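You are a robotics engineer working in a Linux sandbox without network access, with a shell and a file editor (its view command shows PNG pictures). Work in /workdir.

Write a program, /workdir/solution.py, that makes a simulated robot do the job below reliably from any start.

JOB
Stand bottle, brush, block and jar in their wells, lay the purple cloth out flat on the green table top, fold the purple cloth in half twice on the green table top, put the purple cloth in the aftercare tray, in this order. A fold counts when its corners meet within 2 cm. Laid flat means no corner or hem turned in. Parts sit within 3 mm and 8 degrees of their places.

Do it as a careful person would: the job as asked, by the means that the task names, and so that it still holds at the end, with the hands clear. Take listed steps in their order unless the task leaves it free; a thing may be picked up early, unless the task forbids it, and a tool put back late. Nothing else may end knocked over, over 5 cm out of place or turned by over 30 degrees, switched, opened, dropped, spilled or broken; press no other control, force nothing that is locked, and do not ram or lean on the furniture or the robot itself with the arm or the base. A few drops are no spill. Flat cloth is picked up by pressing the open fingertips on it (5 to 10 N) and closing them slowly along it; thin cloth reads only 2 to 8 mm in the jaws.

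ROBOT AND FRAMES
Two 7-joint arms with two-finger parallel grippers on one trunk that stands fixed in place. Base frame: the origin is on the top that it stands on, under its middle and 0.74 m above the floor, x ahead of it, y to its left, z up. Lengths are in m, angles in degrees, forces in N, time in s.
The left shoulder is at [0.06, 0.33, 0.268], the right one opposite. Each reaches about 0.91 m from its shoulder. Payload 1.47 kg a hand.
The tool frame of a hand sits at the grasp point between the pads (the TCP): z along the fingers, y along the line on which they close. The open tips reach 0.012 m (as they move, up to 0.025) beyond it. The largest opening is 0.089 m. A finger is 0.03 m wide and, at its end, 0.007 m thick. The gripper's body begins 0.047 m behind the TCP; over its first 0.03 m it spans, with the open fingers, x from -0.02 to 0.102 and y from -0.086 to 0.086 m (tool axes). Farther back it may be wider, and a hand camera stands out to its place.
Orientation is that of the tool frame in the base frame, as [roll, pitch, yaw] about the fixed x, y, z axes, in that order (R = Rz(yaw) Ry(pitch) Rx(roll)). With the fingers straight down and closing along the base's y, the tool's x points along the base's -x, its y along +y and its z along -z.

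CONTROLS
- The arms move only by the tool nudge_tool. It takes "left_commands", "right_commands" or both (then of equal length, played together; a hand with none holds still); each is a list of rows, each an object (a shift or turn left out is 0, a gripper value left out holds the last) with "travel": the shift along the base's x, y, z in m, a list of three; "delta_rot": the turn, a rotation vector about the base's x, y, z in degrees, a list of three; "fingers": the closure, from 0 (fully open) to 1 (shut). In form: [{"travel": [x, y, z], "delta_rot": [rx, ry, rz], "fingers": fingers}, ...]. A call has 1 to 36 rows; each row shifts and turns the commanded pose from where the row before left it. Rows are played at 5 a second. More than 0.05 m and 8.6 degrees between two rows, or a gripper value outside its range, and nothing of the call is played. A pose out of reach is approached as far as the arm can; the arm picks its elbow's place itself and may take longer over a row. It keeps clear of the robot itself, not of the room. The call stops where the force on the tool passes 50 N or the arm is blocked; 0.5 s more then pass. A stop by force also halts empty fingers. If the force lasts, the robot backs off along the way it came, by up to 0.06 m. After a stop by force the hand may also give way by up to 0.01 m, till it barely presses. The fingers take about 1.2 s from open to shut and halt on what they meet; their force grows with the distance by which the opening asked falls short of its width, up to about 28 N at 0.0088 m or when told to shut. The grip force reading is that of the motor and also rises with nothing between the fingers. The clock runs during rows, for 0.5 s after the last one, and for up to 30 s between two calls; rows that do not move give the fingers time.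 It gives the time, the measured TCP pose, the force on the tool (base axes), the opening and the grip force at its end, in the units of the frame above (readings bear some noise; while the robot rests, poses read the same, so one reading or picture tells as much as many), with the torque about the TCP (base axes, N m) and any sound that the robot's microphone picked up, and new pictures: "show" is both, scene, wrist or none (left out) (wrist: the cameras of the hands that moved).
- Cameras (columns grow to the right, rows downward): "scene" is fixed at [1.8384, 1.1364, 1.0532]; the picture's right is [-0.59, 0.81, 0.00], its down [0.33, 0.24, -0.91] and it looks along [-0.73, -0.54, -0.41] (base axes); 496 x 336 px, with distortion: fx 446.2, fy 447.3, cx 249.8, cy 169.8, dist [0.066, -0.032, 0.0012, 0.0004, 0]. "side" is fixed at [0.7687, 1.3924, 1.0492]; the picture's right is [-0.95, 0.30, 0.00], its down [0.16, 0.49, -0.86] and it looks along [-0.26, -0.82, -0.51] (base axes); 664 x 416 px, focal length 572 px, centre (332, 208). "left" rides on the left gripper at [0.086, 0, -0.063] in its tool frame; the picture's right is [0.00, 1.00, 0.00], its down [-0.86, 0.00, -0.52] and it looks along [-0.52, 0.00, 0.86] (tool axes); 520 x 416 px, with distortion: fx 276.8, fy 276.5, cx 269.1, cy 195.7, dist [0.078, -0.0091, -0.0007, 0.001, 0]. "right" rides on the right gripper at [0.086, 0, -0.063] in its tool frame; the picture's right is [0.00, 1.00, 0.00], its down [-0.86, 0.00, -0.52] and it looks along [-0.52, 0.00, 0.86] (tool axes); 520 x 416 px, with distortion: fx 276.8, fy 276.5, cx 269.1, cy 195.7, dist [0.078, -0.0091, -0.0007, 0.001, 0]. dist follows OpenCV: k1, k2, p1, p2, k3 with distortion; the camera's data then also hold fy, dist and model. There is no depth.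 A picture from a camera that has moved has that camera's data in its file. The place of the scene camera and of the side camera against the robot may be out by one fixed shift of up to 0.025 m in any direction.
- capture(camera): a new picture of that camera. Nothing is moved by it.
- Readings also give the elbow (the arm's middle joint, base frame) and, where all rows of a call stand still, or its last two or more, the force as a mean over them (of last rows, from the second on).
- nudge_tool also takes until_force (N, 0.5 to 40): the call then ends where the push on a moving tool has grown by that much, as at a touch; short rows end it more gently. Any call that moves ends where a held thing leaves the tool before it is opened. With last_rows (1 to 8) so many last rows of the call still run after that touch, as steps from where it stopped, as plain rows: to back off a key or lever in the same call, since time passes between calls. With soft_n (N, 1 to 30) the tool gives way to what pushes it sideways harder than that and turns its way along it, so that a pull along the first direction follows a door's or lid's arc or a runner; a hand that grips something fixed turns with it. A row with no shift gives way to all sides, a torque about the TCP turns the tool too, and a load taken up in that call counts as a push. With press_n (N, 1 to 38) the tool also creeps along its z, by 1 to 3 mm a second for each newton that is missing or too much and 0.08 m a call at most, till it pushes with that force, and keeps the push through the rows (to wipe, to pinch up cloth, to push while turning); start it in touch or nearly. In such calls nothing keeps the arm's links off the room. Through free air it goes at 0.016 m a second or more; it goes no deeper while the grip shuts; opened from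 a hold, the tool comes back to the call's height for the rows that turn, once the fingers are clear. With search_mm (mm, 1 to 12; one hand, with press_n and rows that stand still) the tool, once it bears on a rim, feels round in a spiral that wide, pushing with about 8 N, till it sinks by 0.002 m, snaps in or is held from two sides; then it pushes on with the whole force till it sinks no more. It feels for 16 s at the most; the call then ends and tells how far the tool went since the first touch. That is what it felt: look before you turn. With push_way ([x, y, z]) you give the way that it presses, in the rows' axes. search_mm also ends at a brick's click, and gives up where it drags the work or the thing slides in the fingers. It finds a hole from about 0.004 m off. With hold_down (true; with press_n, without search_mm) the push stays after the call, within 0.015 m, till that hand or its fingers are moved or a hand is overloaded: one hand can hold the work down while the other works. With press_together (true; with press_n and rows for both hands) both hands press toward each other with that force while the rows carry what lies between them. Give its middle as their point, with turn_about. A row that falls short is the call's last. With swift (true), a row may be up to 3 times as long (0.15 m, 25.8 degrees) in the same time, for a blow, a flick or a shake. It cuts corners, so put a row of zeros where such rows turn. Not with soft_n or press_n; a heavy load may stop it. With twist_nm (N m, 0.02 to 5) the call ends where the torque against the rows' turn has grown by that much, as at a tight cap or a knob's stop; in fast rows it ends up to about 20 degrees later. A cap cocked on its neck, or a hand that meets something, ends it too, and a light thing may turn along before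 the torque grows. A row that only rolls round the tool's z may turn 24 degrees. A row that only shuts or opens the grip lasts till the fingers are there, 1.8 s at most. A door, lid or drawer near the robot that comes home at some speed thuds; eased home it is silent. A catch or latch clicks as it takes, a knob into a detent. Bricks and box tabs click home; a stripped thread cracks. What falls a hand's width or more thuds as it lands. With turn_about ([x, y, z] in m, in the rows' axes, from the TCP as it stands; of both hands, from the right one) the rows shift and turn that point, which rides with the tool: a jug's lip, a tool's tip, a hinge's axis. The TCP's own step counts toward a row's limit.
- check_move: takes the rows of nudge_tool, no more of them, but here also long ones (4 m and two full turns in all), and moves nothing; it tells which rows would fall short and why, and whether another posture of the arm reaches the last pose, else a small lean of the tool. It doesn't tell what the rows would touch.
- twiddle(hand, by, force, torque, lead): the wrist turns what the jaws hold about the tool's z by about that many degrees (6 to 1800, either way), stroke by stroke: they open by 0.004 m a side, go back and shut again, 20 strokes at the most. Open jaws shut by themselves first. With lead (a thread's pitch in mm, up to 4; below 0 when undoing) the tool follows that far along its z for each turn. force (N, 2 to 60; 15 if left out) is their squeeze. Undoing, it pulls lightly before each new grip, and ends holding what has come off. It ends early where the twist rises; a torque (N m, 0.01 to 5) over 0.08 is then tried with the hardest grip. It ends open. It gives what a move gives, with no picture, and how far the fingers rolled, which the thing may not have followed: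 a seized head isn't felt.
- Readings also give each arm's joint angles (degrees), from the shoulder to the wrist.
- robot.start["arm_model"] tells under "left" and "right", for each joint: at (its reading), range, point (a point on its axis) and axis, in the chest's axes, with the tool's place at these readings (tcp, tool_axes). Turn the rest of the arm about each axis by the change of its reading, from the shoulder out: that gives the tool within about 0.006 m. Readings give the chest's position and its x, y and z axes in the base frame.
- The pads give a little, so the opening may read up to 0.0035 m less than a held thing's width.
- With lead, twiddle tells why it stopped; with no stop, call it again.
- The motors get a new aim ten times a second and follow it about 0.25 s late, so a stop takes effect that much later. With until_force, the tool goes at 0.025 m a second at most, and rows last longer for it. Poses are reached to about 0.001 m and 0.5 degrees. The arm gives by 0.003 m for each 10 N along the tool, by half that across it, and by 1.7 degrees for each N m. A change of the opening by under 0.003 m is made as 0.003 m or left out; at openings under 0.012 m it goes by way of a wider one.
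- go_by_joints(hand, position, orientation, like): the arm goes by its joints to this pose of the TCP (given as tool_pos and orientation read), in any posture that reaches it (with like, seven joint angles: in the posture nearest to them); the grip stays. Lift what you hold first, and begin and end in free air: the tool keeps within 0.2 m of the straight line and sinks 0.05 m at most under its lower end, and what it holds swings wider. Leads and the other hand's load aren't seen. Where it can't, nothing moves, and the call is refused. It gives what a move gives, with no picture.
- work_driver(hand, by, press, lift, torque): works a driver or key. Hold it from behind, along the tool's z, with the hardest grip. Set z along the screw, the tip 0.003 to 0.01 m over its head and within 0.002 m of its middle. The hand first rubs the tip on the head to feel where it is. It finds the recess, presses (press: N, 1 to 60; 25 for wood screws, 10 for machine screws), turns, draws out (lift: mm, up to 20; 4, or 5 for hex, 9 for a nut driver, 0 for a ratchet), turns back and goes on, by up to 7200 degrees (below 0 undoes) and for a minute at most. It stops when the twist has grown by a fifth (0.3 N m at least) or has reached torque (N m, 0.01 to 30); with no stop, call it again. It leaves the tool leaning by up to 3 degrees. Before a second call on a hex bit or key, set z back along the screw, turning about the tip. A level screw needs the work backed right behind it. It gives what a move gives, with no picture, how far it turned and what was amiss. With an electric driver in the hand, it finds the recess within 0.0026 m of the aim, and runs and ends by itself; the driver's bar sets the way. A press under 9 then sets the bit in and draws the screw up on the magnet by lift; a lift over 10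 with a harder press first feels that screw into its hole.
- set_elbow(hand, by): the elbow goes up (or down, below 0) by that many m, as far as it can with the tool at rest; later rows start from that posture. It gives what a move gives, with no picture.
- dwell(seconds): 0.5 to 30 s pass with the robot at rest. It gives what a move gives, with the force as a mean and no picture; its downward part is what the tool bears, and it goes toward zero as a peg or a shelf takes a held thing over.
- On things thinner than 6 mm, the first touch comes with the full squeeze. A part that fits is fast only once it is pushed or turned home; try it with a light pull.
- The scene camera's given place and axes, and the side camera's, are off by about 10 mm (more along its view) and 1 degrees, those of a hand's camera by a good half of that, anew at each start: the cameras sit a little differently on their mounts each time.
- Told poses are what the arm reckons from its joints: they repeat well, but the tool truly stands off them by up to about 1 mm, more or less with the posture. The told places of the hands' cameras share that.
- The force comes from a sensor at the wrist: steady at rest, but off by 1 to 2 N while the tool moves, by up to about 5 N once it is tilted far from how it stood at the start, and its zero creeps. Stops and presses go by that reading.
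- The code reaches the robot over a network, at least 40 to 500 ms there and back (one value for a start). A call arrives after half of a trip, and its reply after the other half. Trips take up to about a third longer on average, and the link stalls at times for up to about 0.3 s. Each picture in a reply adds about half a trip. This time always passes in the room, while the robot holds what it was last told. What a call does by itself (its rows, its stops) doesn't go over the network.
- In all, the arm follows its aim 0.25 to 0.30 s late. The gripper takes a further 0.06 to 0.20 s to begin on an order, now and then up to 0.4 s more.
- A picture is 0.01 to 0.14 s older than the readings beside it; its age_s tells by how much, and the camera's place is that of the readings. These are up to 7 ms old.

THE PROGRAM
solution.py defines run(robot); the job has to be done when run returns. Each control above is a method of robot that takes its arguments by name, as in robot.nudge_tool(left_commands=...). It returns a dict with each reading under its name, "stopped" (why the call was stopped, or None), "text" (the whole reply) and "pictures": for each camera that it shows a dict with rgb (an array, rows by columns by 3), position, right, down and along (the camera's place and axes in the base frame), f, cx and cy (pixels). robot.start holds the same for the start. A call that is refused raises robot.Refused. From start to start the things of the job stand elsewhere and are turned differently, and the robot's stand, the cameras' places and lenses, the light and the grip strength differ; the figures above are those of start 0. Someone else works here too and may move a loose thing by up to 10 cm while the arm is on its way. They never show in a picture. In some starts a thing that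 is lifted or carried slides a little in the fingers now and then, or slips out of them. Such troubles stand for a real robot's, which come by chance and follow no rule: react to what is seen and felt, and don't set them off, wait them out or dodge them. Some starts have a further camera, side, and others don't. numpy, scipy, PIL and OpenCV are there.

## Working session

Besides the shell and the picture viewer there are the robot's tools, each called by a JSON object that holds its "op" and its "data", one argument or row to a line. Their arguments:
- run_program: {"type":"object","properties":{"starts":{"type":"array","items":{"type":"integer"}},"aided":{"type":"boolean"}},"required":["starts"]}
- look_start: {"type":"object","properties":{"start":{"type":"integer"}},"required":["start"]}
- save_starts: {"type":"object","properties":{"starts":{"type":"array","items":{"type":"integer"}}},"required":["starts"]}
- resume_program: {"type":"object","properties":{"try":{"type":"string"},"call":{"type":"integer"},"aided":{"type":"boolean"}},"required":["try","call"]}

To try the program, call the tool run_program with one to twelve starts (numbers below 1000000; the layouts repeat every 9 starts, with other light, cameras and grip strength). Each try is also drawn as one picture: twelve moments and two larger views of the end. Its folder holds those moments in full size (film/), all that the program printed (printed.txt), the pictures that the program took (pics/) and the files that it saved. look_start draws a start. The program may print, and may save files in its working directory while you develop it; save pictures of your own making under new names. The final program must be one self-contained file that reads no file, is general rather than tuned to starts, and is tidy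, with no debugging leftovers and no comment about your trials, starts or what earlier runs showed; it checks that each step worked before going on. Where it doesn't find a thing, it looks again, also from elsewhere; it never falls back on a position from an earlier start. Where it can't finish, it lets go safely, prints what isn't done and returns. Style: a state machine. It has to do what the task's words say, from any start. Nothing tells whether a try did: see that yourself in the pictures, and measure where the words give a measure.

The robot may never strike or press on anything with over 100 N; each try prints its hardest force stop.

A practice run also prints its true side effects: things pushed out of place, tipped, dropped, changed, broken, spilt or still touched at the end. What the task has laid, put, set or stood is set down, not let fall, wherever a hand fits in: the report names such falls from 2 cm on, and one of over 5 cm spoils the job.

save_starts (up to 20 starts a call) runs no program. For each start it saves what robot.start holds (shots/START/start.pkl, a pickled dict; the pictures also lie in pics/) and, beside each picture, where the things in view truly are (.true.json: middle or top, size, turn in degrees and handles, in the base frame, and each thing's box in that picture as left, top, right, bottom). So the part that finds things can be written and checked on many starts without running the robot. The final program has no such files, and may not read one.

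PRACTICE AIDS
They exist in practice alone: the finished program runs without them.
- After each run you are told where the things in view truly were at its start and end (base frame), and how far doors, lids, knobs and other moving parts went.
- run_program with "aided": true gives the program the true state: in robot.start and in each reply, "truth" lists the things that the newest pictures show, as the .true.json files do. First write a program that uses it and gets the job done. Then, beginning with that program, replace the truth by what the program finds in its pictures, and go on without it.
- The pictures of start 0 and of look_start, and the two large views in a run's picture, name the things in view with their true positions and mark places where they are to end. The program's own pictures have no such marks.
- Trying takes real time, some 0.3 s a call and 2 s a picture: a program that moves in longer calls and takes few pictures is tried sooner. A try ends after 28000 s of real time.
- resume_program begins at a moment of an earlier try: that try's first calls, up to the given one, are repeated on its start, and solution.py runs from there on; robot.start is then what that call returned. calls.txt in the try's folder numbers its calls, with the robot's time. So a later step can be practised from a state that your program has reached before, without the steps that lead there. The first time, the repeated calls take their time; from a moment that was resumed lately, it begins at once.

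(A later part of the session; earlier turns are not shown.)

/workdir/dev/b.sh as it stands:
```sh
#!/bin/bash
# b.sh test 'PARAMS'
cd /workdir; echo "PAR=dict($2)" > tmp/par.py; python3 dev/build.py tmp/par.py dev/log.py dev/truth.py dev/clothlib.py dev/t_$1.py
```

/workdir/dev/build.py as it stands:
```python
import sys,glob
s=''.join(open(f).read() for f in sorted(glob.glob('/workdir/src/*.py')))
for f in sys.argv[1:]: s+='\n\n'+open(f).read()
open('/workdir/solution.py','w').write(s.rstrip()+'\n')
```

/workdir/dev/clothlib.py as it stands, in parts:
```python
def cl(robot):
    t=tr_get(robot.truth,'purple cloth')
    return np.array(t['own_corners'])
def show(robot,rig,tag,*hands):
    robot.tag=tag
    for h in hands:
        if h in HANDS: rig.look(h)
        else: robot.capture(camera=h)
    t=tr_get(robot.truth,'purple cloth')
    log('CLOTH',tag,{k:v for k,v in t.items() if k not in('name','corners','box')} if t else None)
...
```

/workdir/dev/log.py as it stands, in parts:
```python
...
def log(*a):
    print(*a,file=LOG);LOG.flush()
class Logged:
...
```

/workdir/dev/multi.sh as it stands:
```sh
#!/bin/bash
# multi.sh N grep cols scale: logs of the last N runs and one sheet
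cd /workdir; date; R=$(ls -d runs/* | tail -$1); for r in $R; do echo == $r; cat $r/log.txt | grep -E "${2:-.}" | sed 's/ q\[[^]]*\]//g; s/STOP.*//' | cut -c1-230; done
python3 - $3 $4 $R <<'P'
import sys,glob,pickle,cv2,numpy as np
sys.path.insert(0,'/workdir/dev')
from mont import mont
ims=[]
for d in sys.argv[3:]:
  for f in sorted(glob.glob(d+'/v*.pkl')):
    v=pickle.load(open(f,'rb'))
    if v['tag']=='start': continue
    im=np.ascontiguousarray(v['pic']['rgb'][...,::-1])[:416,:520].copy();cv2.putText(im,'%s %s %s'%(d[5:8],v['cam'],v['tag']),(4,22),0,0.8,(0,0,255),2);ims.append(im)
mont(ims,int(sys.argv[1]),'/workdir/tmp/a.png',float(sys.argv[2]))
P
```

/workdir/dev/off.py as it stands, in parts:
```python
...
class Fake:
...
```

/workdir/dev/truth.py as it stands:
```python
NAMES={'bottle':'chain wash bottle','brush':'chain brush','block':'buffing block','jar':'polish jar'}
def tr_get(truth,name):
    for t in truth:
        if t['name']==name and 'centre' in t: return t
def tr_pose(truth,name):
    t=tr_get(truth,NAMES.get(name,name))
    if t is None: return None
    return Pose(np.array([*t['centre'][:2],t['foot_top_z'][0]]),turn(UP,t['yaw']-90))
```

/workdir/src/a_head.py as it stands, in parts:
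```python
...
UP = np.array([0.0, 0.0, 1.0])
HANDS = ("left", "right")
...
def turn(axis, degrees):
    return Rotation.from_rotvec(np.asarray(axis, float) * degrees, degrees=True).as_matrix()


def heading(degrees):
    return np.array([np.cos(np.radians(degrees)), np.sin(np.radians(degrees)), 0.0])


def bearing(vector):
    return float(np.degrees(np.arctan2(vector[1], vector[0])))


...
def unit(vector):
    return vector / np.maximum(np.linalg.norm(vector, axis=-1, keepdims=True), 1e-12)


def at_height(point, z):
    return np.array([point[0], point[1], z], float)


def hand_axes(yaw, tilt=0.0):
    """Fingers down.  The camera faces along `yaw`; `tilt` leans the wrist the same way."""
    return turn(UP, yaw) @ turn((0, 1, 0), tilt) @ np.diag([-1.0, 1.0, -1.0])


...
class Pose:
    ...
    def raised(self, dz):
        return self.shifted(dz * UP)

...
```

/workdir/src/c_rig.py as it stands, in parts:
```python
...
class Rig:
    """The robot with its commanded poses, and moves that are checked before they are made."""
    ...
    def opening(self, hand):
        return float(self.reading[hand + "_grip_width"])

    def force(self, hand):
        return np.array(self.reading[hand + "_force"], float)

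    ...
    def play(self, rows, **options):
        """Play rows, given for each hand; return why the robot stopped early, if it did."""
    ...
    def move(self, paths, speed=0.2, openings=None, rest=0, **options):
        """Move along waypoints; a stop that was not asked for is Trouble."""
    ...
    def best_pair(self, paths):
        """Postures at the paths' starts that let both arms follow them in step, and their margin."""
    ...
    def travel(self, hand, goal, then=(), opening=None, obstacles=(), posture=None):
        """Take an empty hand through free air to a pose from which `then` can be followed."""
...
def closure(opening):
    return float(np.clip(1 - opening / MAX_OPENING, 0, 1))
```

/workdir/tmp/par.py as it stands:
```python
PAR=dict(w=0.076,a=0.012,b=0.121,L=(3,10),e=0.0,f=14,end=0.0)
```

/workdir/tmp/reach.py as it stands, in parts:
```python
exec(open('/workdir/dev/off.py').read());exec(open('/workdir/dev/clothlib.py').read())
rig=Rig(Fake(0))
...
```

```bash
cd /workdir && cat dev/t_c5.py dev/t_c7.py dev/t_f2.py dev/t_f4.py dev/t_f5.py dev/t_g1.py dev/t_p1.py dev/t_parts.py; cat dev/zoom.py dev/mont.py dev/off.py
```

```text
def run(robot):
    robot=Logged(robot);rig=Rig(robot)
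    show(robot,rig,'start','left')
    C=cl(robot);w=0.032;Y=np.array([0,1.,0]);X=np.array([1.,0,0])
    A=np.array([0.32,0.152+0.006+w/2,0])
    way=[tip_pose(A,0.03,180),tip_pose(A,0.05,180),tip_pose((0.36,0.0),0.06,180),tip_pose((0.37,-0.18),0.04,180),tip_pose((0.38,-0.24),0.004,180)]
    rig.travel('right',Pose(np.array([0.40,-0.45,0.22]),hand_axes(180)),opening=0.088)
    rig.travel('left',way[0],way[1:],opening=w)
    show(robot,rig,'hover','left')
    pinch2(rig,{"left":Y},w,steps=8)
    rig.move({'left':way[1:2]},0.08,rest=2)
    show(robot,rig,'up','left')
    rig.move({'left':way[2:]},0.1,rest=2)
    show(robot,rig,'down','left')
    spread(rig,{'left':-Y},w)
    rig.move({'left':[rig.aim['left'].raised(0.05)]},0.08)
    show(robot,rig,'open','left')
    overview(robot,rig,'flat')
def run(robot):
    robot=Logged(robot);rig=Rig(robot)
    show(robot,rig,'start','right')
    C=cl(robot);w=0.036;Y=np.array([0,1.,0]);X=np.array([1.,0,0])
    d=unit(at_height(C[1]-C[2],0));o=np.cross(UP,d);a=bearing(d)
    A=at_height(C[2]+0.011*d-(0.004+w/2)*o,0);B=at_height(C[1]-0.011*d-(0.004+w/2)*o,0)
    s=np.linalg.norm(A-B)-0.004
    def bar(x,y,z,b,roll=0):
        c=np.array([x,y,z]);out={}
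        for h,k,yaw in (('left',-1,180),('right',1,180)):
            R=turn(heading(b),-roll)@hand_axes(b+yaw)
            out[h]=Pose(c+k*s/2*heading(b)-R[:,2]*0.0255,R)
        return out
    m=(A+B)/2;yc=-0.135
    way=[bar(*m[:2],0.15,a),bar(*m[:2],0.012,a),bar(*(m-0.02*o)[:2],0.05,a),bar(0.37,-0.1,0.2,-20),bar(0.33,yc,0.28,-70,20),bar(0.25,yc,0.28,-90,35),bar(0.16,yc,0.26,-90,42),bar(0.20,yc,0.215,-90,38),bar(0.32,yc,0.12,-90,20),bar(0.42,yc,0.035,-90),bar(0.48,yc,0.015,-90),bar(0.485,yc,0.002,-90)]
    P={h:[p[h] for p in way] for h in HANDS}
    q,m=rig.best_pair(P);log(q,m)
    rig.travel('right',Pose(np.array([0.40,-0.45,0.22]),hand_axes(180)),opening=0.088)
    for h in ('left','right'):
        rig.travel(h,P[h][1],P[h][2:],opening=w,posture=q[h])
    log(rig.joints('left'),rig.joints('right'))
    show(robot,rig,'hover','left','right')
    pinch2(rig,{'left':-o},w,steps=8)
    pinch2(rig,{'right':-o},w,steps=8)
    rig.move({h:P[h][2:6] for h in HANDS},0.1,rest=2)
    show(robot,rig,'up','left','right')
    log('RES',[(cl(robot)[i]-tip(rig.pose(h))).round(3) for i,h in ((2,'left'),(1,'right'))])
    rig.move({h:P[h][6:7] for h in HANDS},0.1,rest=2)
    show(robot,rig,'mid','scene')
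    rig.move({h:P[h][7:] for h in HANDS},0.1,rest=2)
    show(robot,rig,'down','left','right')
    spread(rig,{h:X for h in HANDS},w)
    rig.move({h:[rig.aim[h].raised(0.05)] for h in HANDS},0.08)
    show(robot,rig,'open','left','right')
    overview(robot,rig,'flat')
def run(robot):
    robot=Logged(robot);rig=Rig(robot)
    show(robot,rig,'start','right')
    C=cl(robot);w=0.036;X=np.array([1.,0,0])
    NR,FR,FL,NL=[at_height(c,0) for c in C]
    r=(NR+FR)/2;l=(NL+FL)/2;m=(r+l)/2;s=np.linalg.norm(r-l)-0.026;b=bearing(r-l)
    way=[barp(m+0.15*UP,b,s),barp(m+0.012*UP,b,s),barp(m+0.15*UP,b,s),barp(m-0.08*X+0.14*UP,b,s),barp(m-0.055*X+0.10*UP,b,s),barp(m+0.04*X+0.03*UP,b,s),barp(m+0.08*X+0.015*UP,b,s),barp(m+0.085*X+0.004*UP,b,s)]
    away={h:way[-1][h].shifted(0.05*UP) for h in HANDS}
    P={h:[p[h] for p in way+[away]] for h in HANDS}
    q,m=rig.best_pair(P);log(q,m)
    for h in ('right','left'):
        rig.travel(h,P[h][1],P[h][2:] if 0 else [],opening=w,posture=q[h])
    pinch2(rig,{h:X for h in HANDS},w,steps=8,share=0)
    show(robot,rig,'pinched','left','right')
    rig.move({h:P[h][2:4] for h in HANDS},0.1,rest=2)
    show(robot,rig,'up','left','right')
    rig.move({h:P[h][4:-1] for h in HANDS},0.1,rest=2)
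    show(robot,rig,'down','left','right')
    release(rig,{h:X for h in HANDS},0.03)
    show(robot,rig,'open','left','right')
    rig.move({h:[rig.aim[h].raised(0.05)] for h in HANDS},0.06,rest=2)
    show(robot,rig,'away','left','right')
    overview(robot,rig,'flat')
def run(robot):
    robot=Logged(robot);rig=Rig(robot)
    show(robot,rig,'start','right')
    C=cl(robot);w=PAR['w'];Y=np.array([0,1.,0])
    D=unit(at_height(C[0]+C[1]-C[2]-C[3],0));X=np.cross(UP,D)
    hem=at_height(C.mean(0),0)-PAR.get('bias',0)*D
    pts={'left':hem+PAR['a']*X,'right':hem+PAR['b']*X+PAR.get('skew',0)*D};b=bearing(pts['right']-pts['left'])
    def B(c,e=PAR['e']):
        out={}
        for h,k,yaw,L in (('left',-1,0,PAR['L'][0]),('right',1,180,PAR['L'][1])):
            R=hand_axes(b+yaw,-L)
            out[h]=Pose(pts[h]+c-k*e/2*X-R[:,2]*0.0255+UP*0.015*abs(np.sin(np.radians(L))),R)
        return out
    way=[B(0.15*UP,0),B(0.014*UP,0),B(0.145*UP),B(-0.11*D+0.145*UP),B(-0.09*D+0.115*UP),B(-0.04*D+0.10*UP),B(0.05*D+0.04*UP),B(0.09*D+0.016*UP),B(0.095*D+0.009*UP)]
    P={h:[p[h] for p in way] for h in HANDS}
    q,m=rig.best_pair(P);log(m)
    for h in ('right','left'):
        rig.travel(h,P[h][1],P[h][2:] if 0 else [],opening=w,posture=q[h])
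    if PAR.get('seq'): pinch2(rig,{h:X for h in PAR['seq']},w,steps=8,share=0.001,f=PAR.get('f',7))
    else: pinch4(rig,{h:X for h in HANDS},{h:w for h in HANDS},steps=8,share=0.001,f=PAR.get('f',7),end=PAR.get('end',0))
    show(robot,rig,'pinched','left','right')
    rig.move({h:P[h][2:4] for h in HANDS},0.1,rest=2)
    show(robot,rig,'up','left','right')
    rig.move({h:P[h][4:] for h in HANDS},0.1,rest=2)
    release(rig,{h:D for h in HANDS},0.03)
    rig.move({h:[rig.aim[h].raised(0.05)] for h in HANDS},0.06,rest=2)
    show(robot,rig,'away','left','right')
    log('SPREAD',spreadof(robot),PAR)
def run(robot):
    robot=Logged(robot);rig=Rig(robot)
    show(robot,rig,'start','right')
    C=cl(robot);W={'left':PAR.get('wl',0.043),'right':PAR.get('wr',0.036)};depth=PAR.get('depth',0.039)
    O=unit(at_height(C[2]+C[3]-C[0]-C[1],0));X=np.cross(O,UP)
    cor=at_height(C[2],0)-depth*O
    pts={'left':cor+PAR['a']*X,'right':cor+PAR['b']*X};b=bearing(X)
    def B(c,e=PAR['e'],roll=0,w=0):
        out={}
        for h,k,yaw,L,t in (('left',-1,0,PAR['L'][0],PAR.get('tilt',6)),('right',1,180,PAR['L'][1],PAR.get('tiltr',0))):
            R=turn(X,-roll-t)@hand_axes(b+yaw,-L)
            out[h]=Pose(pts[h]+c+w*W[h]/2*O-k*e/2*X-R[:,2]*0.0255+UP*0.015*abs(np.sin(np.radians(L))),R)
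        return out
    way=[B(0.15*UP,0,w=1),B(0.014*UP,0,w=1),B(-0.01*O+0.05*UP),B(-0.10*O+0.2*UP),B(-0.08*O+0.275*UP),B(0.03*O+0.275*UP),B(0.0*O+0.245*UP),B(-0.05*O+0.225*UP),B(-0.13*O+0.17*UP),B(-0.18*O+0.115*UP),B(-0.06*O+0.01*UP)]
    P={h:[p[h] for p in way] for h in HANDS}
    q,m=rig.best_pair(P);log(m)
    for h in ('right','left'):
        rig.travel(h,P[h][1],opening=W[h],posture=q[h])
    pinch4(rig,{h:-O for h in HANDS},W,steps=8,f=PAR.get('f',7))
    show(robot,rig,'pinched','left','right')
    rig.move({h:P[h][2:6] for h in HANDS},0.1,rest=2)
    show(robot,rig,'up','left','right')
    rig.move({h:P[h][6:10] for h in HANDS},0.1,rest=2)
    show(robot,rig,'half','left','right')
    F=cl(robot);free=at_height((F[0]+F[1])/2,0)
    g=free-at_height(C[2],0)+PAR.get('over',0.002)*O;log('goal',g)
    way=[B(g-0.05*O+0.085*UP),B(g-0.012*O+0.04*UP),B(g+0.002*O+0.02*UP),B(g+0.008*UP)]
    rig.move({h:[p[h] for p in way] for h in HANDS},0.08,rest=2)
    show(robot,rig,'down','left','right')
    spread(rig,{h:O for h in HANDS},0.04)
    rig.move({h:[rig.aim[h].raised(0.03)] for h in HANDS},0.06,rest=2)
    show(robot,rig,'away','left','right')
    log('SPREAD',spreadof(robot),PAR)
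    way=[B(g+0.036*O+0.03*UP,roll=-3),B(g+0.036*O+0.018*UP,roll=-3),B(g+0.043*O+0.006*UP,roll=-3),B(g+0.043*O+0.04*UP,roll=-3)]
    rig.move({h:[p[h] for p in way] for h in HANDS},0.05,rest=2)
    show(robot,rig,'patted','left','right')
    log('SPREAD',spreadof(robot),PAR)
def run(robot):
    robot=Logged(robot);rig=Rig(robot)
    show(robot,rig,'start','right')
    for n,T in enumerate(PAR['T']):
        C=cl(robot);w=T.get('w',0.036)
        Y=unit(at_height(C[2]+C[3]-C[0]-C[1],0));X=np.cross(Y,UP);b=bearing(X)
        O={'left':Y,'right':-Y};idx={'left':(2,3),'right':(1,0)};P={}
        for h in HANDS:
            bot,top=C[idx[h][0]],C[idx[h][1]]
            log(h,'bottom protrudes end %.4f side %.4f'%((bot-top)@O[h],(top-bot)@X))
            if np.linalg.norm(bot-top)>0.03: return
            c=at_height(bot,0)+T.get('a',0.014)*X-(T.get('inset',0.004)+w/2)*O[h]
            R=turn(np.cross(UP,O[h]),T.get('tilt',0))@hand_axes(b)
            P[h]=Pose(c-R[:,2]*0.0255,R)
        if n==0:
            q,m=rig.best_pair({h:[P[h].raised(0.15),P[h]] for h in HANDS})
            for h in ('right','left'): rig.travel(h,P[h].raised(0.014),opening=w,posture=q[h])
        else: rig.move({h:[P[h].raised(0.014)] for h in HANDS},0.08,openings={h:w for h in HANDS},rest=3)
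        pinch3(rig,{h:-O[h] for h in HANDS},w,steps=T.get('steps',8),f=T.get('f',7),share=T.get('share',0.5))
        show(robot,rig,'pinched','left','right')
        base={h:Pose(at_height(rig.aim[h].p,P[h].p[2]),P[h].R) for h in HANDS}
        rig.move({h:[base[h].shifted(0.05*UP-0.008*O[h])] for h in HANDS},0.08,rest=2)
        show(robot,rig,'up','left','right')
        log('RES',T,[(round(rig.opening(h),4),(cl(robot)[list(idx[h]),2]*1000).round()) for h in HANDS])
        rig.move({h:[base[h].shifted(0.015*UP+0.002*O[h]),base[h].shifted(0.004*UP+0.001*O[h])] for h in HANDS},0.08,rest=2)
        spread(rig,O,w)
        rig.move({h:[rig.aim[h].raised(0.04)] for h in HANDS},0.08,rest=1)
        show(robot,rig,'away','left','right')
def run(robot):
    robot=Logged(robot);rig=Rig(robot)
    show(robot,rig,'start','right')
    C=cl(robot);w=0.044;X=np.array([1.,0,0]);Y=np.array([0,1.,0]);D=-Y
    tray=tr_pose(robot.truth,'aftercare tray');c=tray.apply((0.032,0,0.004));b=bearing(tray.R[:,0]);D=-tray.R[:,1]
    g=np.array([0.417,-0.222+0.004+w/2,0])
    def T(p,h,yaw): return Pose(at_height(p,h+0.0255),hand_axes(yaw))
    e=c+D*(0.068-0.042)
    way=[T(g,0.02,180),T(g,0.05,180),T(c-D*0.09,0.075,180+b),T(c-D*0.02,0.06,180+b),T(e+0.01*D,0.03,180+b),T(e+0.012*D,0.012,180+b)]
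    rig.travel('right',way[0],way[1:],opening=w)
    pinch2(rig,{'right':Y},w,steps=8)
    show(robot,rig,'pinched','right')
    rig.move({'right':way[1:3]},0.08,rest=2)
    show(robot,rig,'up','right')
    rig.move({'right':way[3:]},0.08,rest=2)
    show(robot,rig,'down','right')
    spread(rig,{'right':D},w)
    rig.move({'right':[rig.aim['right'].raised(0.06)]},0.06,rest=2)
    show(robot,rig,'away','right')
    overview(robot,rig,'flat',(0.37,-0.37),0.3)
def run(robot):
    robot=Logged(robot);rig=Rig(robot);T=robot.truth
    tray=tr_pose(T,'aftercare tray');poses={p:tr_pose(T,p.name) for p in PARTS}
    robot.tag='survey'
    rig.travel('left',camera_over((0.33,0.22),0.42,0));rig.look('left')
    for pt,h,yaw,tilt in [((0.33,-0.27),0.42,0,31),((0.32,-0.28),0.33,90,31),((0.30,-0.30),0.30,180,-5),((0.28,-0.32),0.25,250,-10)]:
        rig.travel('right',camera_over(pt,h,yaw,tilt));rig.look('right')
    for p in PARTS:
        ob=[Box(tray,TRAY_SIZE)]+[o.box(poses[o]) for o in PARTS if o is not p]
        tf=plan_transfer(rig,p,poses[p],p.seat(tray),ob)
        print(p.name,tf.posture.round())
        rig.travel('right',tf.hover,[tf.pick,*tf.way,tf.place,tf.place.raised(0.1)],obstacles=ob+[p.box(poses[p])],posture=tf.posture,opening=0.08)
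        robot.tag='hover '+p.name;rig.look('right')
        rig.grip({'right':tf.width+0.016})
        rig.move({'right':[tf.pick]},0.1,rest=1)
        rig.grip({'right':tf.width-0.012},3)
        robot.tag='grip '+p.name;rig.look('right')
        rig.move({'right':tf.way[:1]},0.1,rest=1)
        robot.tag='lift '+p.name;rig.look('right')
        rig.move({'right':tf.way[1:]},0.15,rest=1)
        rig.move({'right':[tf.place.raised(0.028)]},0.1,rest=2)
        robot.tag='above '+p.name;rig.look('right')
        st=rig.move({'right':[tf.place.raised(-0.002)]},0.02,until_force=4)
        if rig.pose('right').p[2]>tf.place.p[2]+0.004:
            rig.play({'right':[{}]*5},press_n=6,search_mm=4,push_way=[0,0,-1]);print(rig.reading['text'][:300])
        print('err',rig.pose('right').p-tf.place.p)
        rig.grip({'right':tf.width+0.008})
        rig.move({'right':[tf.place.raised(0.07)]},0.1,rest=1)
        robot.tag='after '+p.name;rig.look('right')
        print(tr_get(robot.truth,NAMES[p.name]),p.seat(tray).p)
        poses[p]=p.seat(tray)
    robot.tag='end'
    rig.travel('right',camera_over((0.33,-0.27),0.42,0));rig.look('right')
import sys,glob,pickle,cv2,numpy as np
sys.path.insert(0,'/workdir/dev')
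from mont import mont
# zoom.py cols scale x0,y0,x1,y1 run:filter ...
x0,y0,x1,y1=map(int,sys.argv[3].split(','));ims=[]
runs=sorted(glob.glob('/workdir/runs/*'))
for a in sys.argv[4:]:
    r,k=a.split(':');d=runs[-1] if r=='last' else glob.glob('/workdir/runs/%s*'%r)[0]
    for f in sorted(glob.glob(d+'/v*.pkl')):
        v=pickle.load(open(f,'rb'));name='%d %s %s'%(v['n'],v['cam'],v['tag'])
        if (k.isdigit() and int(k)!=v['n']) or (not k.isdigit() and k not in name): continue
        im=v['pic']['rgb'][y0:y1,x0:x1,::-1];im=(255*(im/255.)**0.75).astype(np.uint8)
        s=float(sys.argv[2]);im=cv2.resize(im,None,fx=s,fy=s,interpolation=cv2.INTER_CUBIC)
        cv2.putText(im,d.split('/')[-1][:3]+' '+name,(4,18),0,0.6,(0,0,255),2);ims.append(im)
mont(ims,int(sys.argv[1]),'/workdir/tmp/a.png')
import sys,cv2,numpy as np
def mont(ims,cols,out,scale=1):
    h=max(i.shape[0] for i in ims);w=max(i.shape[1] for i in ims)
    ims=[cv2.copyMakeBorder(i,0,h-i.shape[0],0,w-i.shape[1],0) for i in ims]
    while len(ims)%cols: ims.append(np.zeros_like(ims[0]))
    m=np.vstack([np.hstack(ims[i:i+cols]) for i in range(0,len(ims),cols)])
    if scale!=1: m=cv2.resize(m,None,fx=scale,fy=scale,interpolation=cv2.INTER_AREA if scale<1 else cv2.INTER_CUBIC)
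    cv2.imwrite(out,m)
if __name__=='__main__':
    ims=[]
    for f in sys.argv[4:]:
        i=cv2.imread(f); cv2.putText(i,'/'.join(f.split('/')[1::2])[:-4],(4,14),0,0.45,(0,0,255),1); ims.append(i)
    mont(ims,int(sys.argv[2]),sys.argv[1],float(sys.argv[3]))
import sys,glob,pickle,time
exec(''.join(open(f).read() for f in sorted(glob.glob('/workdir/src/*.py'))))
exec(open('/workdir/dev/truth.py').read())
class Fake:
    Refused=Exception
    def __init__(s,n=0): s.start=pickle.load(open('/workdir/shots/%d/start.pkl'%n,'rb'))
np.set_printoptions(precision=3,suppress=True,linewidth=170)
```

View /workdir/start0/pics/000_scene.png

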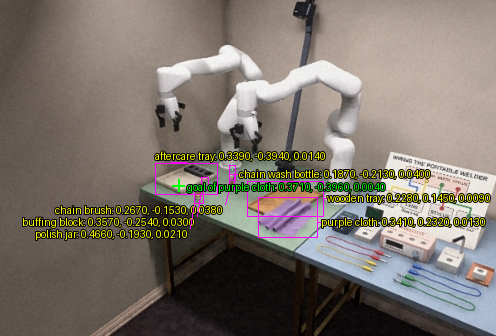

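```bash
cd /workdir && for r in 019 022 023 025 030; do echo == $r; grep CLOTH runs/${r}_start0/log.txt | sed -n '1p;$p' | cut -c1-600; done; python3 dev/zoom.py 2 1.6 0,0,520,416 022:flat 022:away 025:away
```

```text
== 019
CLOTH start {'centre': [0.388, -0.144, 0.003], 'top_z': 0.021, 'own_corners': [[0.487, -0.175, 0.001], [0.507, -0.005, 0.003], [0.231, -0.035, 0.001], [0.362, -0.21, 0.001]], 'lies_open': 0.86}
CLOTH flat {'centre': [0.392, -0.132, 0.001], 'top_z': 0.007, 'own_corners': [[0.253, -0.269, 0.001], [0.526, -0.276, 0.001], [0.528, 0.003, 0.001], [0.255, 0.002, 0.003]], 'lies_open': 1.0}
== 022
CLOTH start {'centre': [0.392, -0.132, 0.001], 'top_z': 0.007, 'own_corners': [[0.253, -0.269, 0.001], [0.526, -0.276, 0.001], [0.528, 0.003, 0.001], [0.255, 0.002, 0.003]], 'lies_open': 1.0}
CLOTH flat {'centre': [0.418, -0.132, 0.002], 'top_z': 0.014, 'own_corners': [[0.351, -0.272, 0.002], [0.355, -0.274, 0.001], [0.358, 0.007, 0.001], [0.353, 0.003, 0.008]], 'lies_open': 0.51}
== 023
CLOTH start {'centre': [0.418, -0.132, 0.002], 'top_z': 0.014, 'own_corners': [[0.351, -0.272, 0.002], [0.355, -0.274, 0.001], [0.358, 0.007, 0.001], [0.353, 0.003, 0.008]], 'lies_open': 0.51}
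CLOTH flat {'centre': [0.416, -0.154, 0.004], 'top_z': 0.018, 'own_corners': [[0.342, -0.098, 0.001], [0.348, -0.086, 0.001], [0.361, -0.082, 0.002], [0.355, -0.084, 0.009]], 'lies_open': 0.27}
== 025
CLOTH start {'centre': [0.418, -0.132, 0.002], 'top_z': 0.014, 'own_corners': [[0.351, -0.272, 0.002], [0.355, -0.274, 0.001], [0.358, 0.007, 0.001], [0.353, 0.003, 0.008]], 'lies_open': 0.51}
CLOTH flat {'centre': [0.418, -0.159, 0.008], 'top_z': 0.023, 'own_corners': [[0.344, -0.159, 0.001], [0.37, -0.13, 0.001], [0.365, -0.079, 0.001], [0.357, -0.083, 0.006]], 'lies_open': 0.27}
== 030
CLOTH start {'centre': [0.418, -0.132, 0.002], 'top_z': 0.014, 'own_corners': [[0.351, -0.272, 0.002], [0.355, -0.274, 0.001], [0.358, 0.007, 0.001], [0.353, 0.003, 0.008]], 'lies_open': 0.51}
CLOTH away {'centre': [0.416, -0.179, 0.005], 'top_z': 0.022, 'own_corners': [[0.342, -0.126, 0.001], [0.346, -0.114, 0.002], [0.357, -0.107, 0.001], [0.353, -0.11, 0.009]], 'lies_open': 0.27}
```

View /workdir/tmp/a.png

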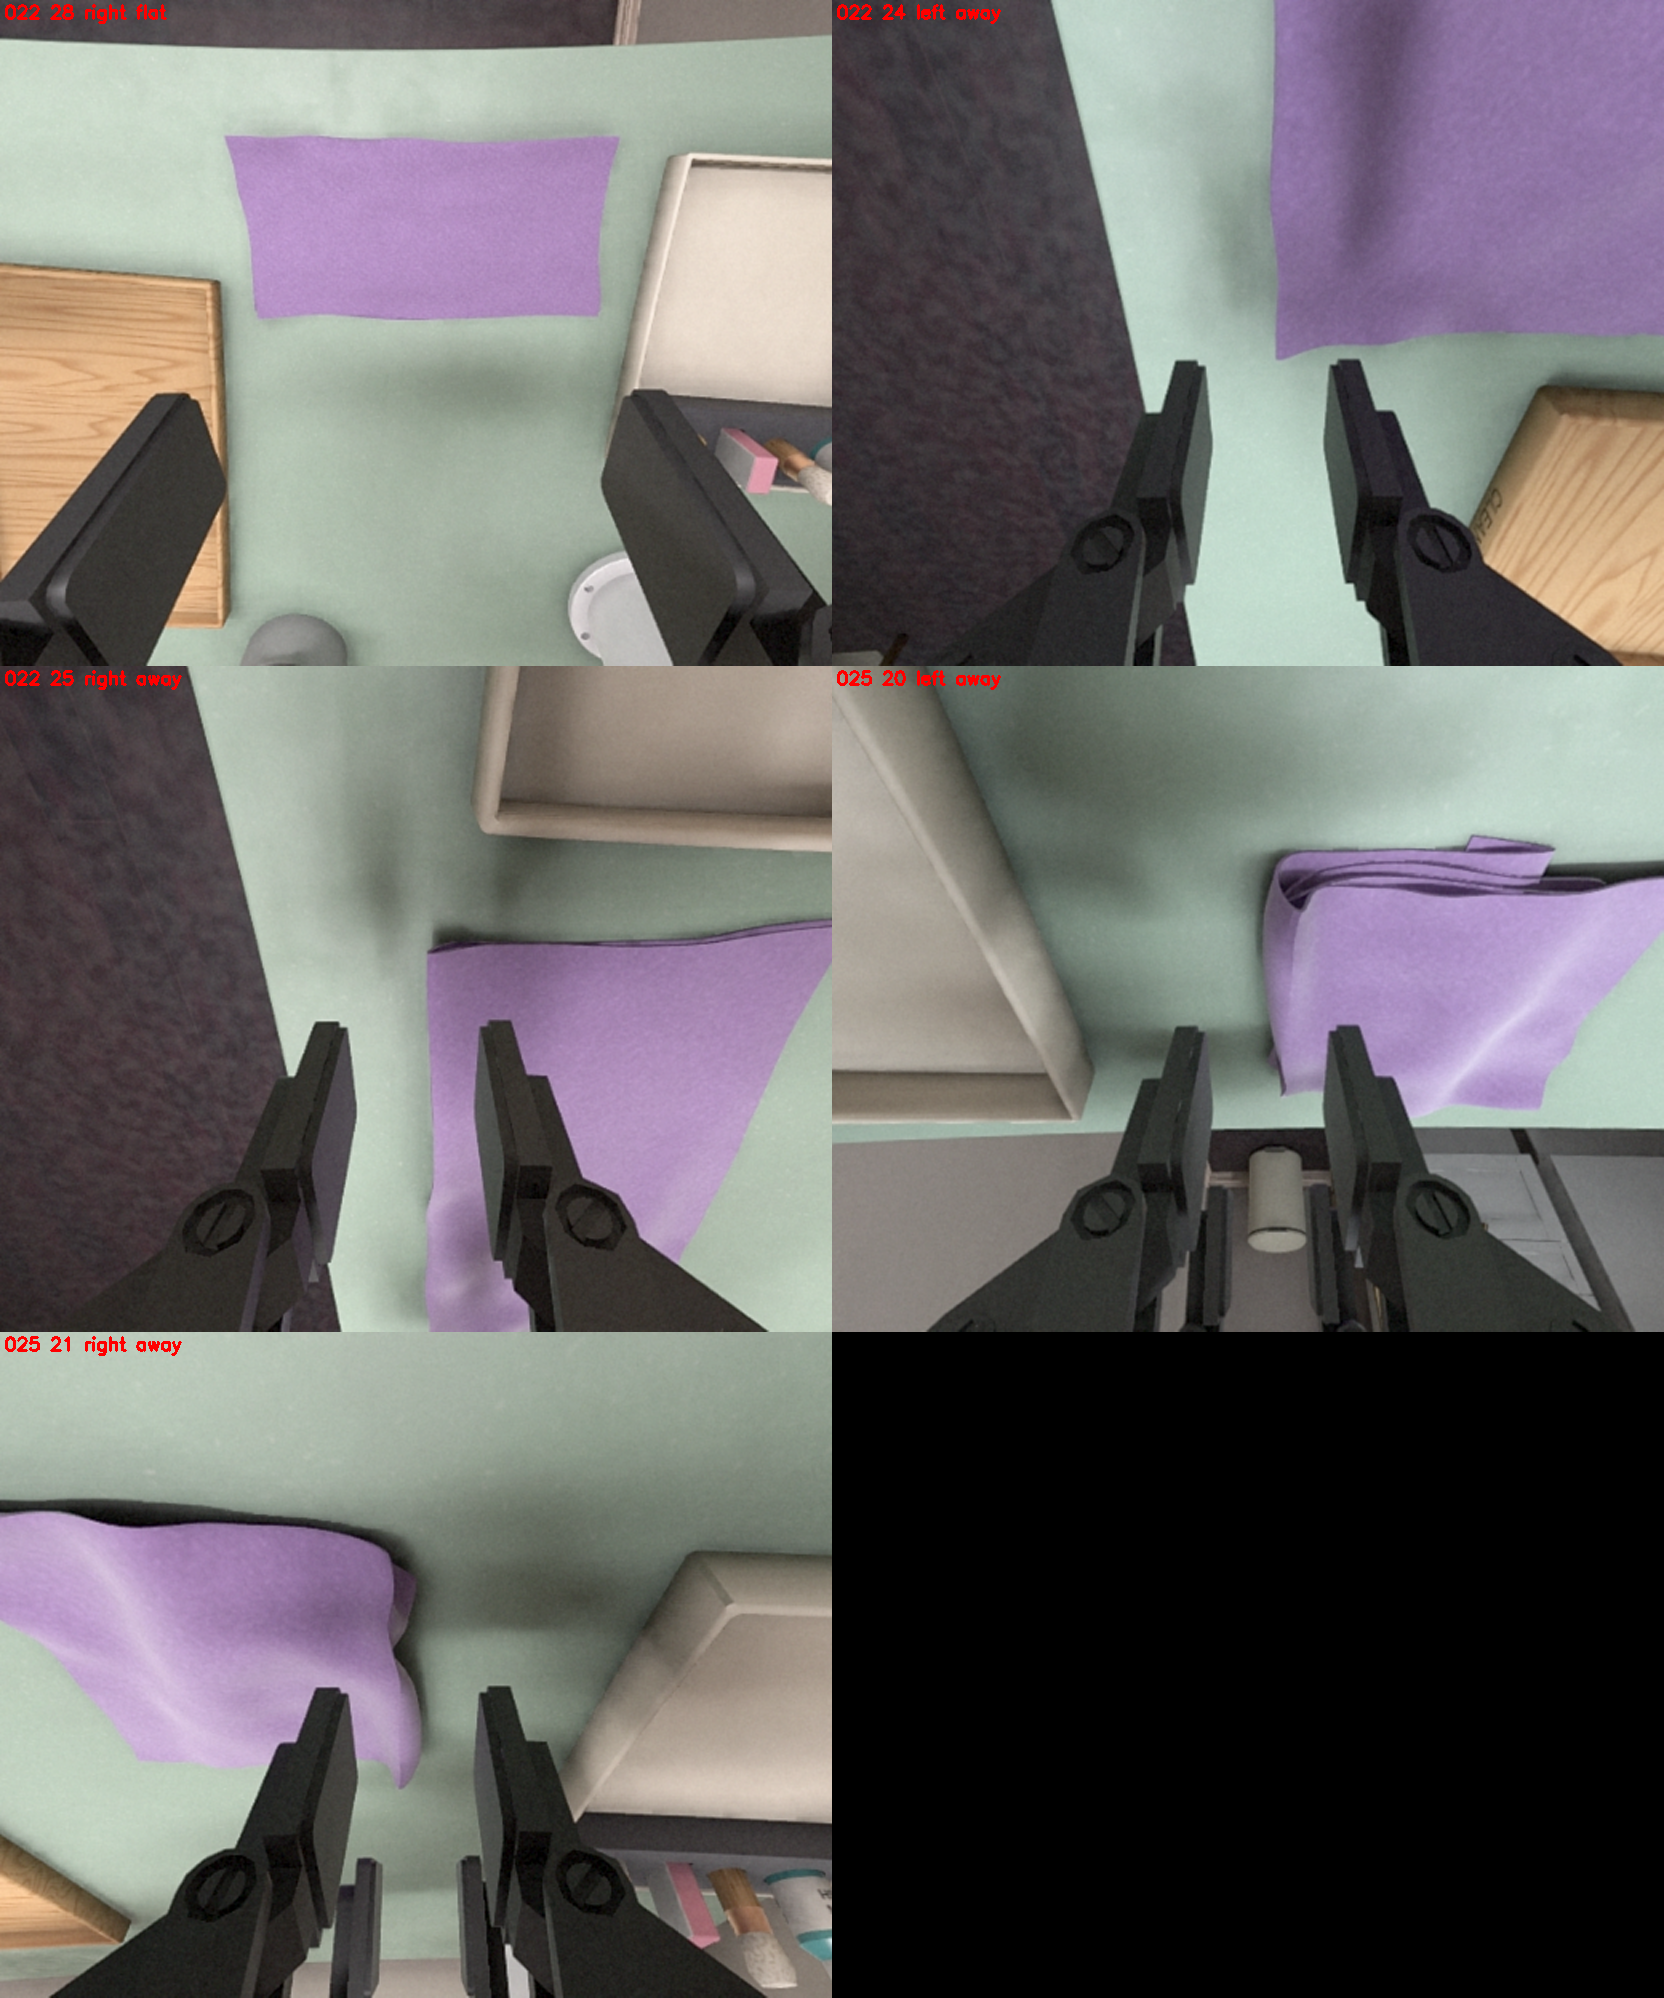

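```bash
cd /workdir && cat > tmp/r1.py <<'E'
exec(open('/workdir/dev/off.py').read());exec(open('/workdir/dev/clothlib.py').read())
rig=Rig(Fake(0))
def B(c,b,s,L,roll,first):
    out={}
    for h,k,yaw in ((first,-1,0),(HANDS[1-HANDS.index(first)],1,180)):
        R=turn(heading(b),roll)@hand_axes(b+yaw,-L)
        out[h]=Pose(np.array(c,float)+k*s/2*heading(b)-R[:,2]*0.0255,R)
    return out
for name,b,first,c0 in (('x L near',0,'left',(0.41,-0.135)),('x R near',0,'right',(0.41,-0.135)),('x L near',0,'left',(0.36,-0.135)),('x R near',0,'right',(0.36,-0.135)),('y',90,'right',(0.39,-0.135)),('y',90,'right',(0.39,-0.07))):
  for sg in (1,-1):
    D=-sg*np.cross(UP,heading(b))
    r=[]
    for roll in (0,30,45):
        c=at_height(c0,0)
        way=[B(c+0.15*UP,b,0.105,13,0,first),B(c+0.005*UP,b,0.105,13,0,first),B(c+0.15*UP,b,0.105,13,0,first),B(c-0.11*D+0.145*UP,b,0.105,13,sg*roll/2,first),B(c+0.07*D+0.012*UP,b,0.105,13,sg*roll,first)]
        q,m=rig.best_pair({h:[p[h] for p in way] for h in HANDS});r.append(round(m,3))
    print(name,c0,'lay toward',D[:2].round(),r,flush=True)
E
time python3 tmp/r1.py
```

```text
x L near (0.41, -0.135) lay toward [-0. -1.] [np.float64(0.049), np.float64(0.035), np.float64(-1.0)]
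x L near (0.41, -0.135) lay toward [0. 1.] [np.float64(0.035), np.float64(0.035), np.float64(0.008)]
x R near (0.41, -0.135) lay toward [-0. -1.] [np.float64(0.028), np.float64(-1.0), np.float64(-1.0)]
x R near (0.41, -0.135) lay toward [0. 1.] [np.float64(-1.0), np.float64(0.035), np.float64(0.008)]
x L near (0.36, -0.135) lay toward [-0. -1.] [np.float64(0.048), np.float64(0.035), np.float64(-1.0)]
x L near (0.36, -0.135) lay toward [0. 1.] [np.float64(0.03), np.float64(0.035), np.float64(0.008)]
x R near (0.36, -0.135) lay toward [-0. -1.] [np.float64(0.036), np.float64(-1.0), np.float64(-1.0)]
x R near (0.36, -0.135) lay toward [0. 1.] [np.float64(-1.0), np.float64(0.02), np.float64(0.008)]
y (0.39, -0.135) lay toward [ 1. -0.] [np.float64(0.022), np.float64(0.035), np.float64(0.008)]
y (0.39, -0.135) lay toward [-1.  0.] [np.float64(0.032), np.float64(0.027), np.float64(0.0)]
y (0.39, -0.07) lay toward [ 1. -0.] [np.float64(0.034), np.float64(0.035), np.float64(0.008)]
y (0.39, -0.07) lay toward [-1.  0.] [np.float64(0.038), np.float64(0.03), np.float64(0.008)]
real	0m8.856s
user	0m8.770s
sys	0m0.141s
```

```bash
cd /workdir && cat > dev/t_g2.py <<'E'
def run(robot):
    robot=Logged(robot);rig=Rig(robot)
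    show(robot,rig,'start','right')
    C=cl(robot);D=unit(at_height(C[0]+C[1]-C[2]-C[3],0));X=np.cross(UP,D);b=bearing(X)
    hem=at_height((C[1]+C[2])/2,0)
    for n,T in enumerate(PAR['T']):
        T={**PAR.get('base',{}),**T}
        w=T.get('w',0.039);L=T.get('L',12);f=T.get('f',7);steps=T.get('steps',8)
        R=hand_axes(b+T.get('yaw',0),-L)
        P=Pose(hem+T['dy']*D+(T.get('a',0.003)+0.015*np.cos(np.radians(L)))*X-R[:,2]*0.0255+UP*0.015*abs(np.sin(np.radians(L))),R)
        if n==0: rig.travel('left',P.raised(0.012),opening=w)
        else: rig.move({'left':[P.raised(0.03),P.raised(0.012)]},0.1,openings={'left':w},rest=1)
        f0=rig.force('left')
        rig.move({'left':[rig.aim['left'].raised(-0.03)]},0.025,until_force=min(f,5))
        for _ in range(8):
            rig.play({'left':[{}]*3},press_n=f,push_way=[0,0,-1])
            if (rig.force('left')-f0)[2]>0.65*f: break
        rows=[{'fingers':closure(x),'travel':(X*T.get('slide',0.00002)/steps).tolist()} for x in np.linspace(w,T.get('end',0),steps+1)[1:]]
        rig.play({'left':rows+[{}]},press_n=f,push_way=[0,0,-1])
        w1=rig.opening('left')
        rig.move({'left':[P.raised(0.025)]},0.05,rest=2)
        log('RES',T,w1,rig.opening('left'))
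        show(robot,rig,'up%d'%n,'left')
        rig.move({'left':[P.raised(0.004)]},0.05,rest=1)
        rig.play({'left':[{}]*2+[{'fingers':closure(x),'travel':[0.00001,0,0]} for x in np.linspace(0,w+0.004,6)[1:]]+[{}]},press_n=min(f,5),push_way=[0,0,-1])
        rig.move({'left':[P.raised(0.03)]},0.08)
E
dev/b.sh g2 "base=dict(f=7,a=0.004),T=[dict(dy=0.078,L=0),dict(dy=-0.078,L=0,a=-0.012),dict(dy=0,L=12,a=0.008),dict(dy=0.039,L=25,a=0.003),dict(dy=-0.039,L=12,a=0.018)]"
```

```text
(no output)
```

{"op": "resume_program", "data": {
  "try": "022_start0",
  "call": 161,
  "aided": true
}}

```text
start 0: the program crashed; ended at 313 s after 1 calls; force stops 0; side effects: none; picture: runs/041_start0/film.png
truly, at the start (base frame, m): aftercare tray middle [0.339, -0.394, 0.014], turned 86.0 degrees; chain wash bottle middle [0.187, -0.213, 0.04], turned 103.0 degrees; chain brush middle [0.267, -0.153, 0.038], turned 98.0 degrees; buffing block middle [0.357, -0.254, 0.03], turned 100.0 degrees; polish jar middle [0.466, -0.193, 0.021], turned 91.0 degrees; purple cloth middle [0.341, 0.232, 0.013], its own corners [[0.457, 0.168, 0.001], [0.467, 0.328, 0.003], [0.196, 0.3, 0.001], [0.206, 0.143, 0.007]], 62% lying open; green table top top [0.185, -0.072, 0.0], turned -90.0 degrees; aftercare tray top [0.371, -0.396, 0.004], turned -94.0 degrees; wooden tray middle [0.228, 0.145, 0.009], turned 85.0 degrees
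truly, at the end (base frame, m): aftercare tray middle [0.338, -0.395, 0.014], turned 85.0 degrees; chain wash bottle middle [0.241, -0.455, 0.044], turned 57.0 degrees; chain brush middle [0.245, -0.412, 0.042], turned 78.0 degrees; buffing block middle [0.247, -0.375, 0.034], turned 86.0 degrees; polish jar middle [0.252, -0.327, 0.025], turned 91.0 degrees; purple cloth middle [0.418, -0.132, 0.002], its own corners [[0.351, -0.272, 0.002], [0.355, -0.274, 0.001], [0.358, 0.007, 0.001], [0.353, 0.003, 0.008]], 51% lying open; green table top top [0.185, -0.072, 0.0], turned -90.0 degrees; aftercare tray top [0.37, -0.398, 0.004], turned -95.0 degrees; wooden tray middle [0.228, 0.145, 0.009], turned 85.0 degrees; battery pack middle [0.27, 0.468, 0.025], turned 90.0 degrees; red lead middle [0.385, 0.538, 0.003]; yellow lead middle [0.465, 0.538, 0.003]; lens stand middle [0.269, 0.57, 0.055], turned 90.0 degrees
Traceback (most recent call last):
  File "solution.py", line 789, in run
    if n==0: rig.travel('left',P.raised(0.012),opening=w)
             ~~~~~~~~~~^^^^^^^^^^^^^^^^^^^^^^^^^^^^^^^^^^
  File "solution.py", line 414, in travel
    raise Trouble(f"the {hand} arm has no clear posture there")
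<run_path>.Trouble: the left arm has no clear posture there
```

```bash
cd /workdir && dev/b.sh g2 "base=dict(f=20,a=0.004),T=[dict(dy=0.078,L=0),dict(dy=-0.078,L=0,a=-0.012),dict(dy=0,L=12,a=0.008),dict(dy=0.039,L=25,a=0.003),dict(dy=-0.039,L=12,a=0.018)]"
```

```text
(no output)
```

{"op": "resume_program", "data": {
  "try": "022_start0",
  "call": 161,
  "aided": true
}}

```text
start 0: the program crashed; ended at 313 s after 1 calls; force stops 0; side effects: none; picture: runs/042_start0/film.png
truly, at the start (base frame, m): aftercare tray middle [0.339, -0.394, 0.014], turned 86.0 degrees; chain wash bottle middle [0.187, -0.213, 0.04], turned 103.0 degrees; chain brush middle [0.267, -0.153, 0.038], turned 98.0 degrees; buffing block middle [0.357, -0.254, 0.03], turned 100.0 degrees; polish jar middle [0.466, -0.193, 0.021], turned 91.0 degrees; purple cloth middle [0.341, 0.232, 0.013], its own corners [[0.457, 0.168, 0.001], [0.467, 0.328, 0.003], [0.196, 0.3, 0.001], [0.206, 0.143, 0.007]], 62% lying open; green table top top [0.185, -0.072, 0.0], turned -90.0 degrees; aftercare tray top [0.371, -0.396, 0.004], turned -94.0 degrees; wooden tray middle [0.228, 0.145, 0.009], turned 85.0 degrees
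truly, at the end (base frame, m): aftercare tray middle [0.338, -0.395, 0.014], turned 85.0 degrees; chain wash bottle middle [0.241, -0.455, 0.044], turned 57.0 degrees; chain brush middle [0.245, -0.412, 0.042], turned 78.0 degrees; buffing block middle [0.247, -0.375, 0.034], turned 86.0 degrees; polish jar middle [0.252, -0.327, 0.025], turned 91.0 degrees; purple cloth middle [0.418, -0.132, 0.002], its own corners [[0.351, -0.272, 0.002], [0.355, -0.274, 0.001], [0.358, 0.007, 0.001], [0.353, 0.003, 0.008]], 51% lying open; green table top top [0.185, -0.072, 0.0], turned -90.0 degrees; aftercare tray top [0.37, -0.398, 0.004], turned -95.0 degrees; wooden tray middle [0.228, 0.145, 0.009], turned 85.0 degrees; battery pack middle [0.27, 0.468, 0.025], turned 90.0 degrees; red lead middle [0.385, 0.538, 0.003]; yellow lead middle [0.465, 0.538, 0.003]; lens stand middle [0.269, 0.57, 0.055], turned 90.0 degrees
Traceback (most recent call last):
  File "solution.py", line 789, in run
    if n==0: rig.travel('left',P.raised(0.012),opening=w)
             ~~~~~~~~~~^^^^^^^^^^^^^^^^^^^^^^^^^^^^^^^^^^
  File "solution.py", line 414, in travel
    raise Trouble(f"the {hand} arm has no clear posture there")
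<run_path>.Trouble: the left arm has no clear posture there
```

```bash
cd /workdir && dev/multi.sh 2 RES 5 0.62
```

```text
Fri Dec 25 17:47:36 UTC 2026
== runs/041_start0
== runs/042_start0Traceback (most recent call last):
  File "<stdin>", line 10, in <module>
  File "/workdir/dev/mont.py", line 3, in mont
    h=max(i.shape[0] for i in ims);w=max(i.shape[1] for i in ims)
ValueError: max() iterable argument is empty
```

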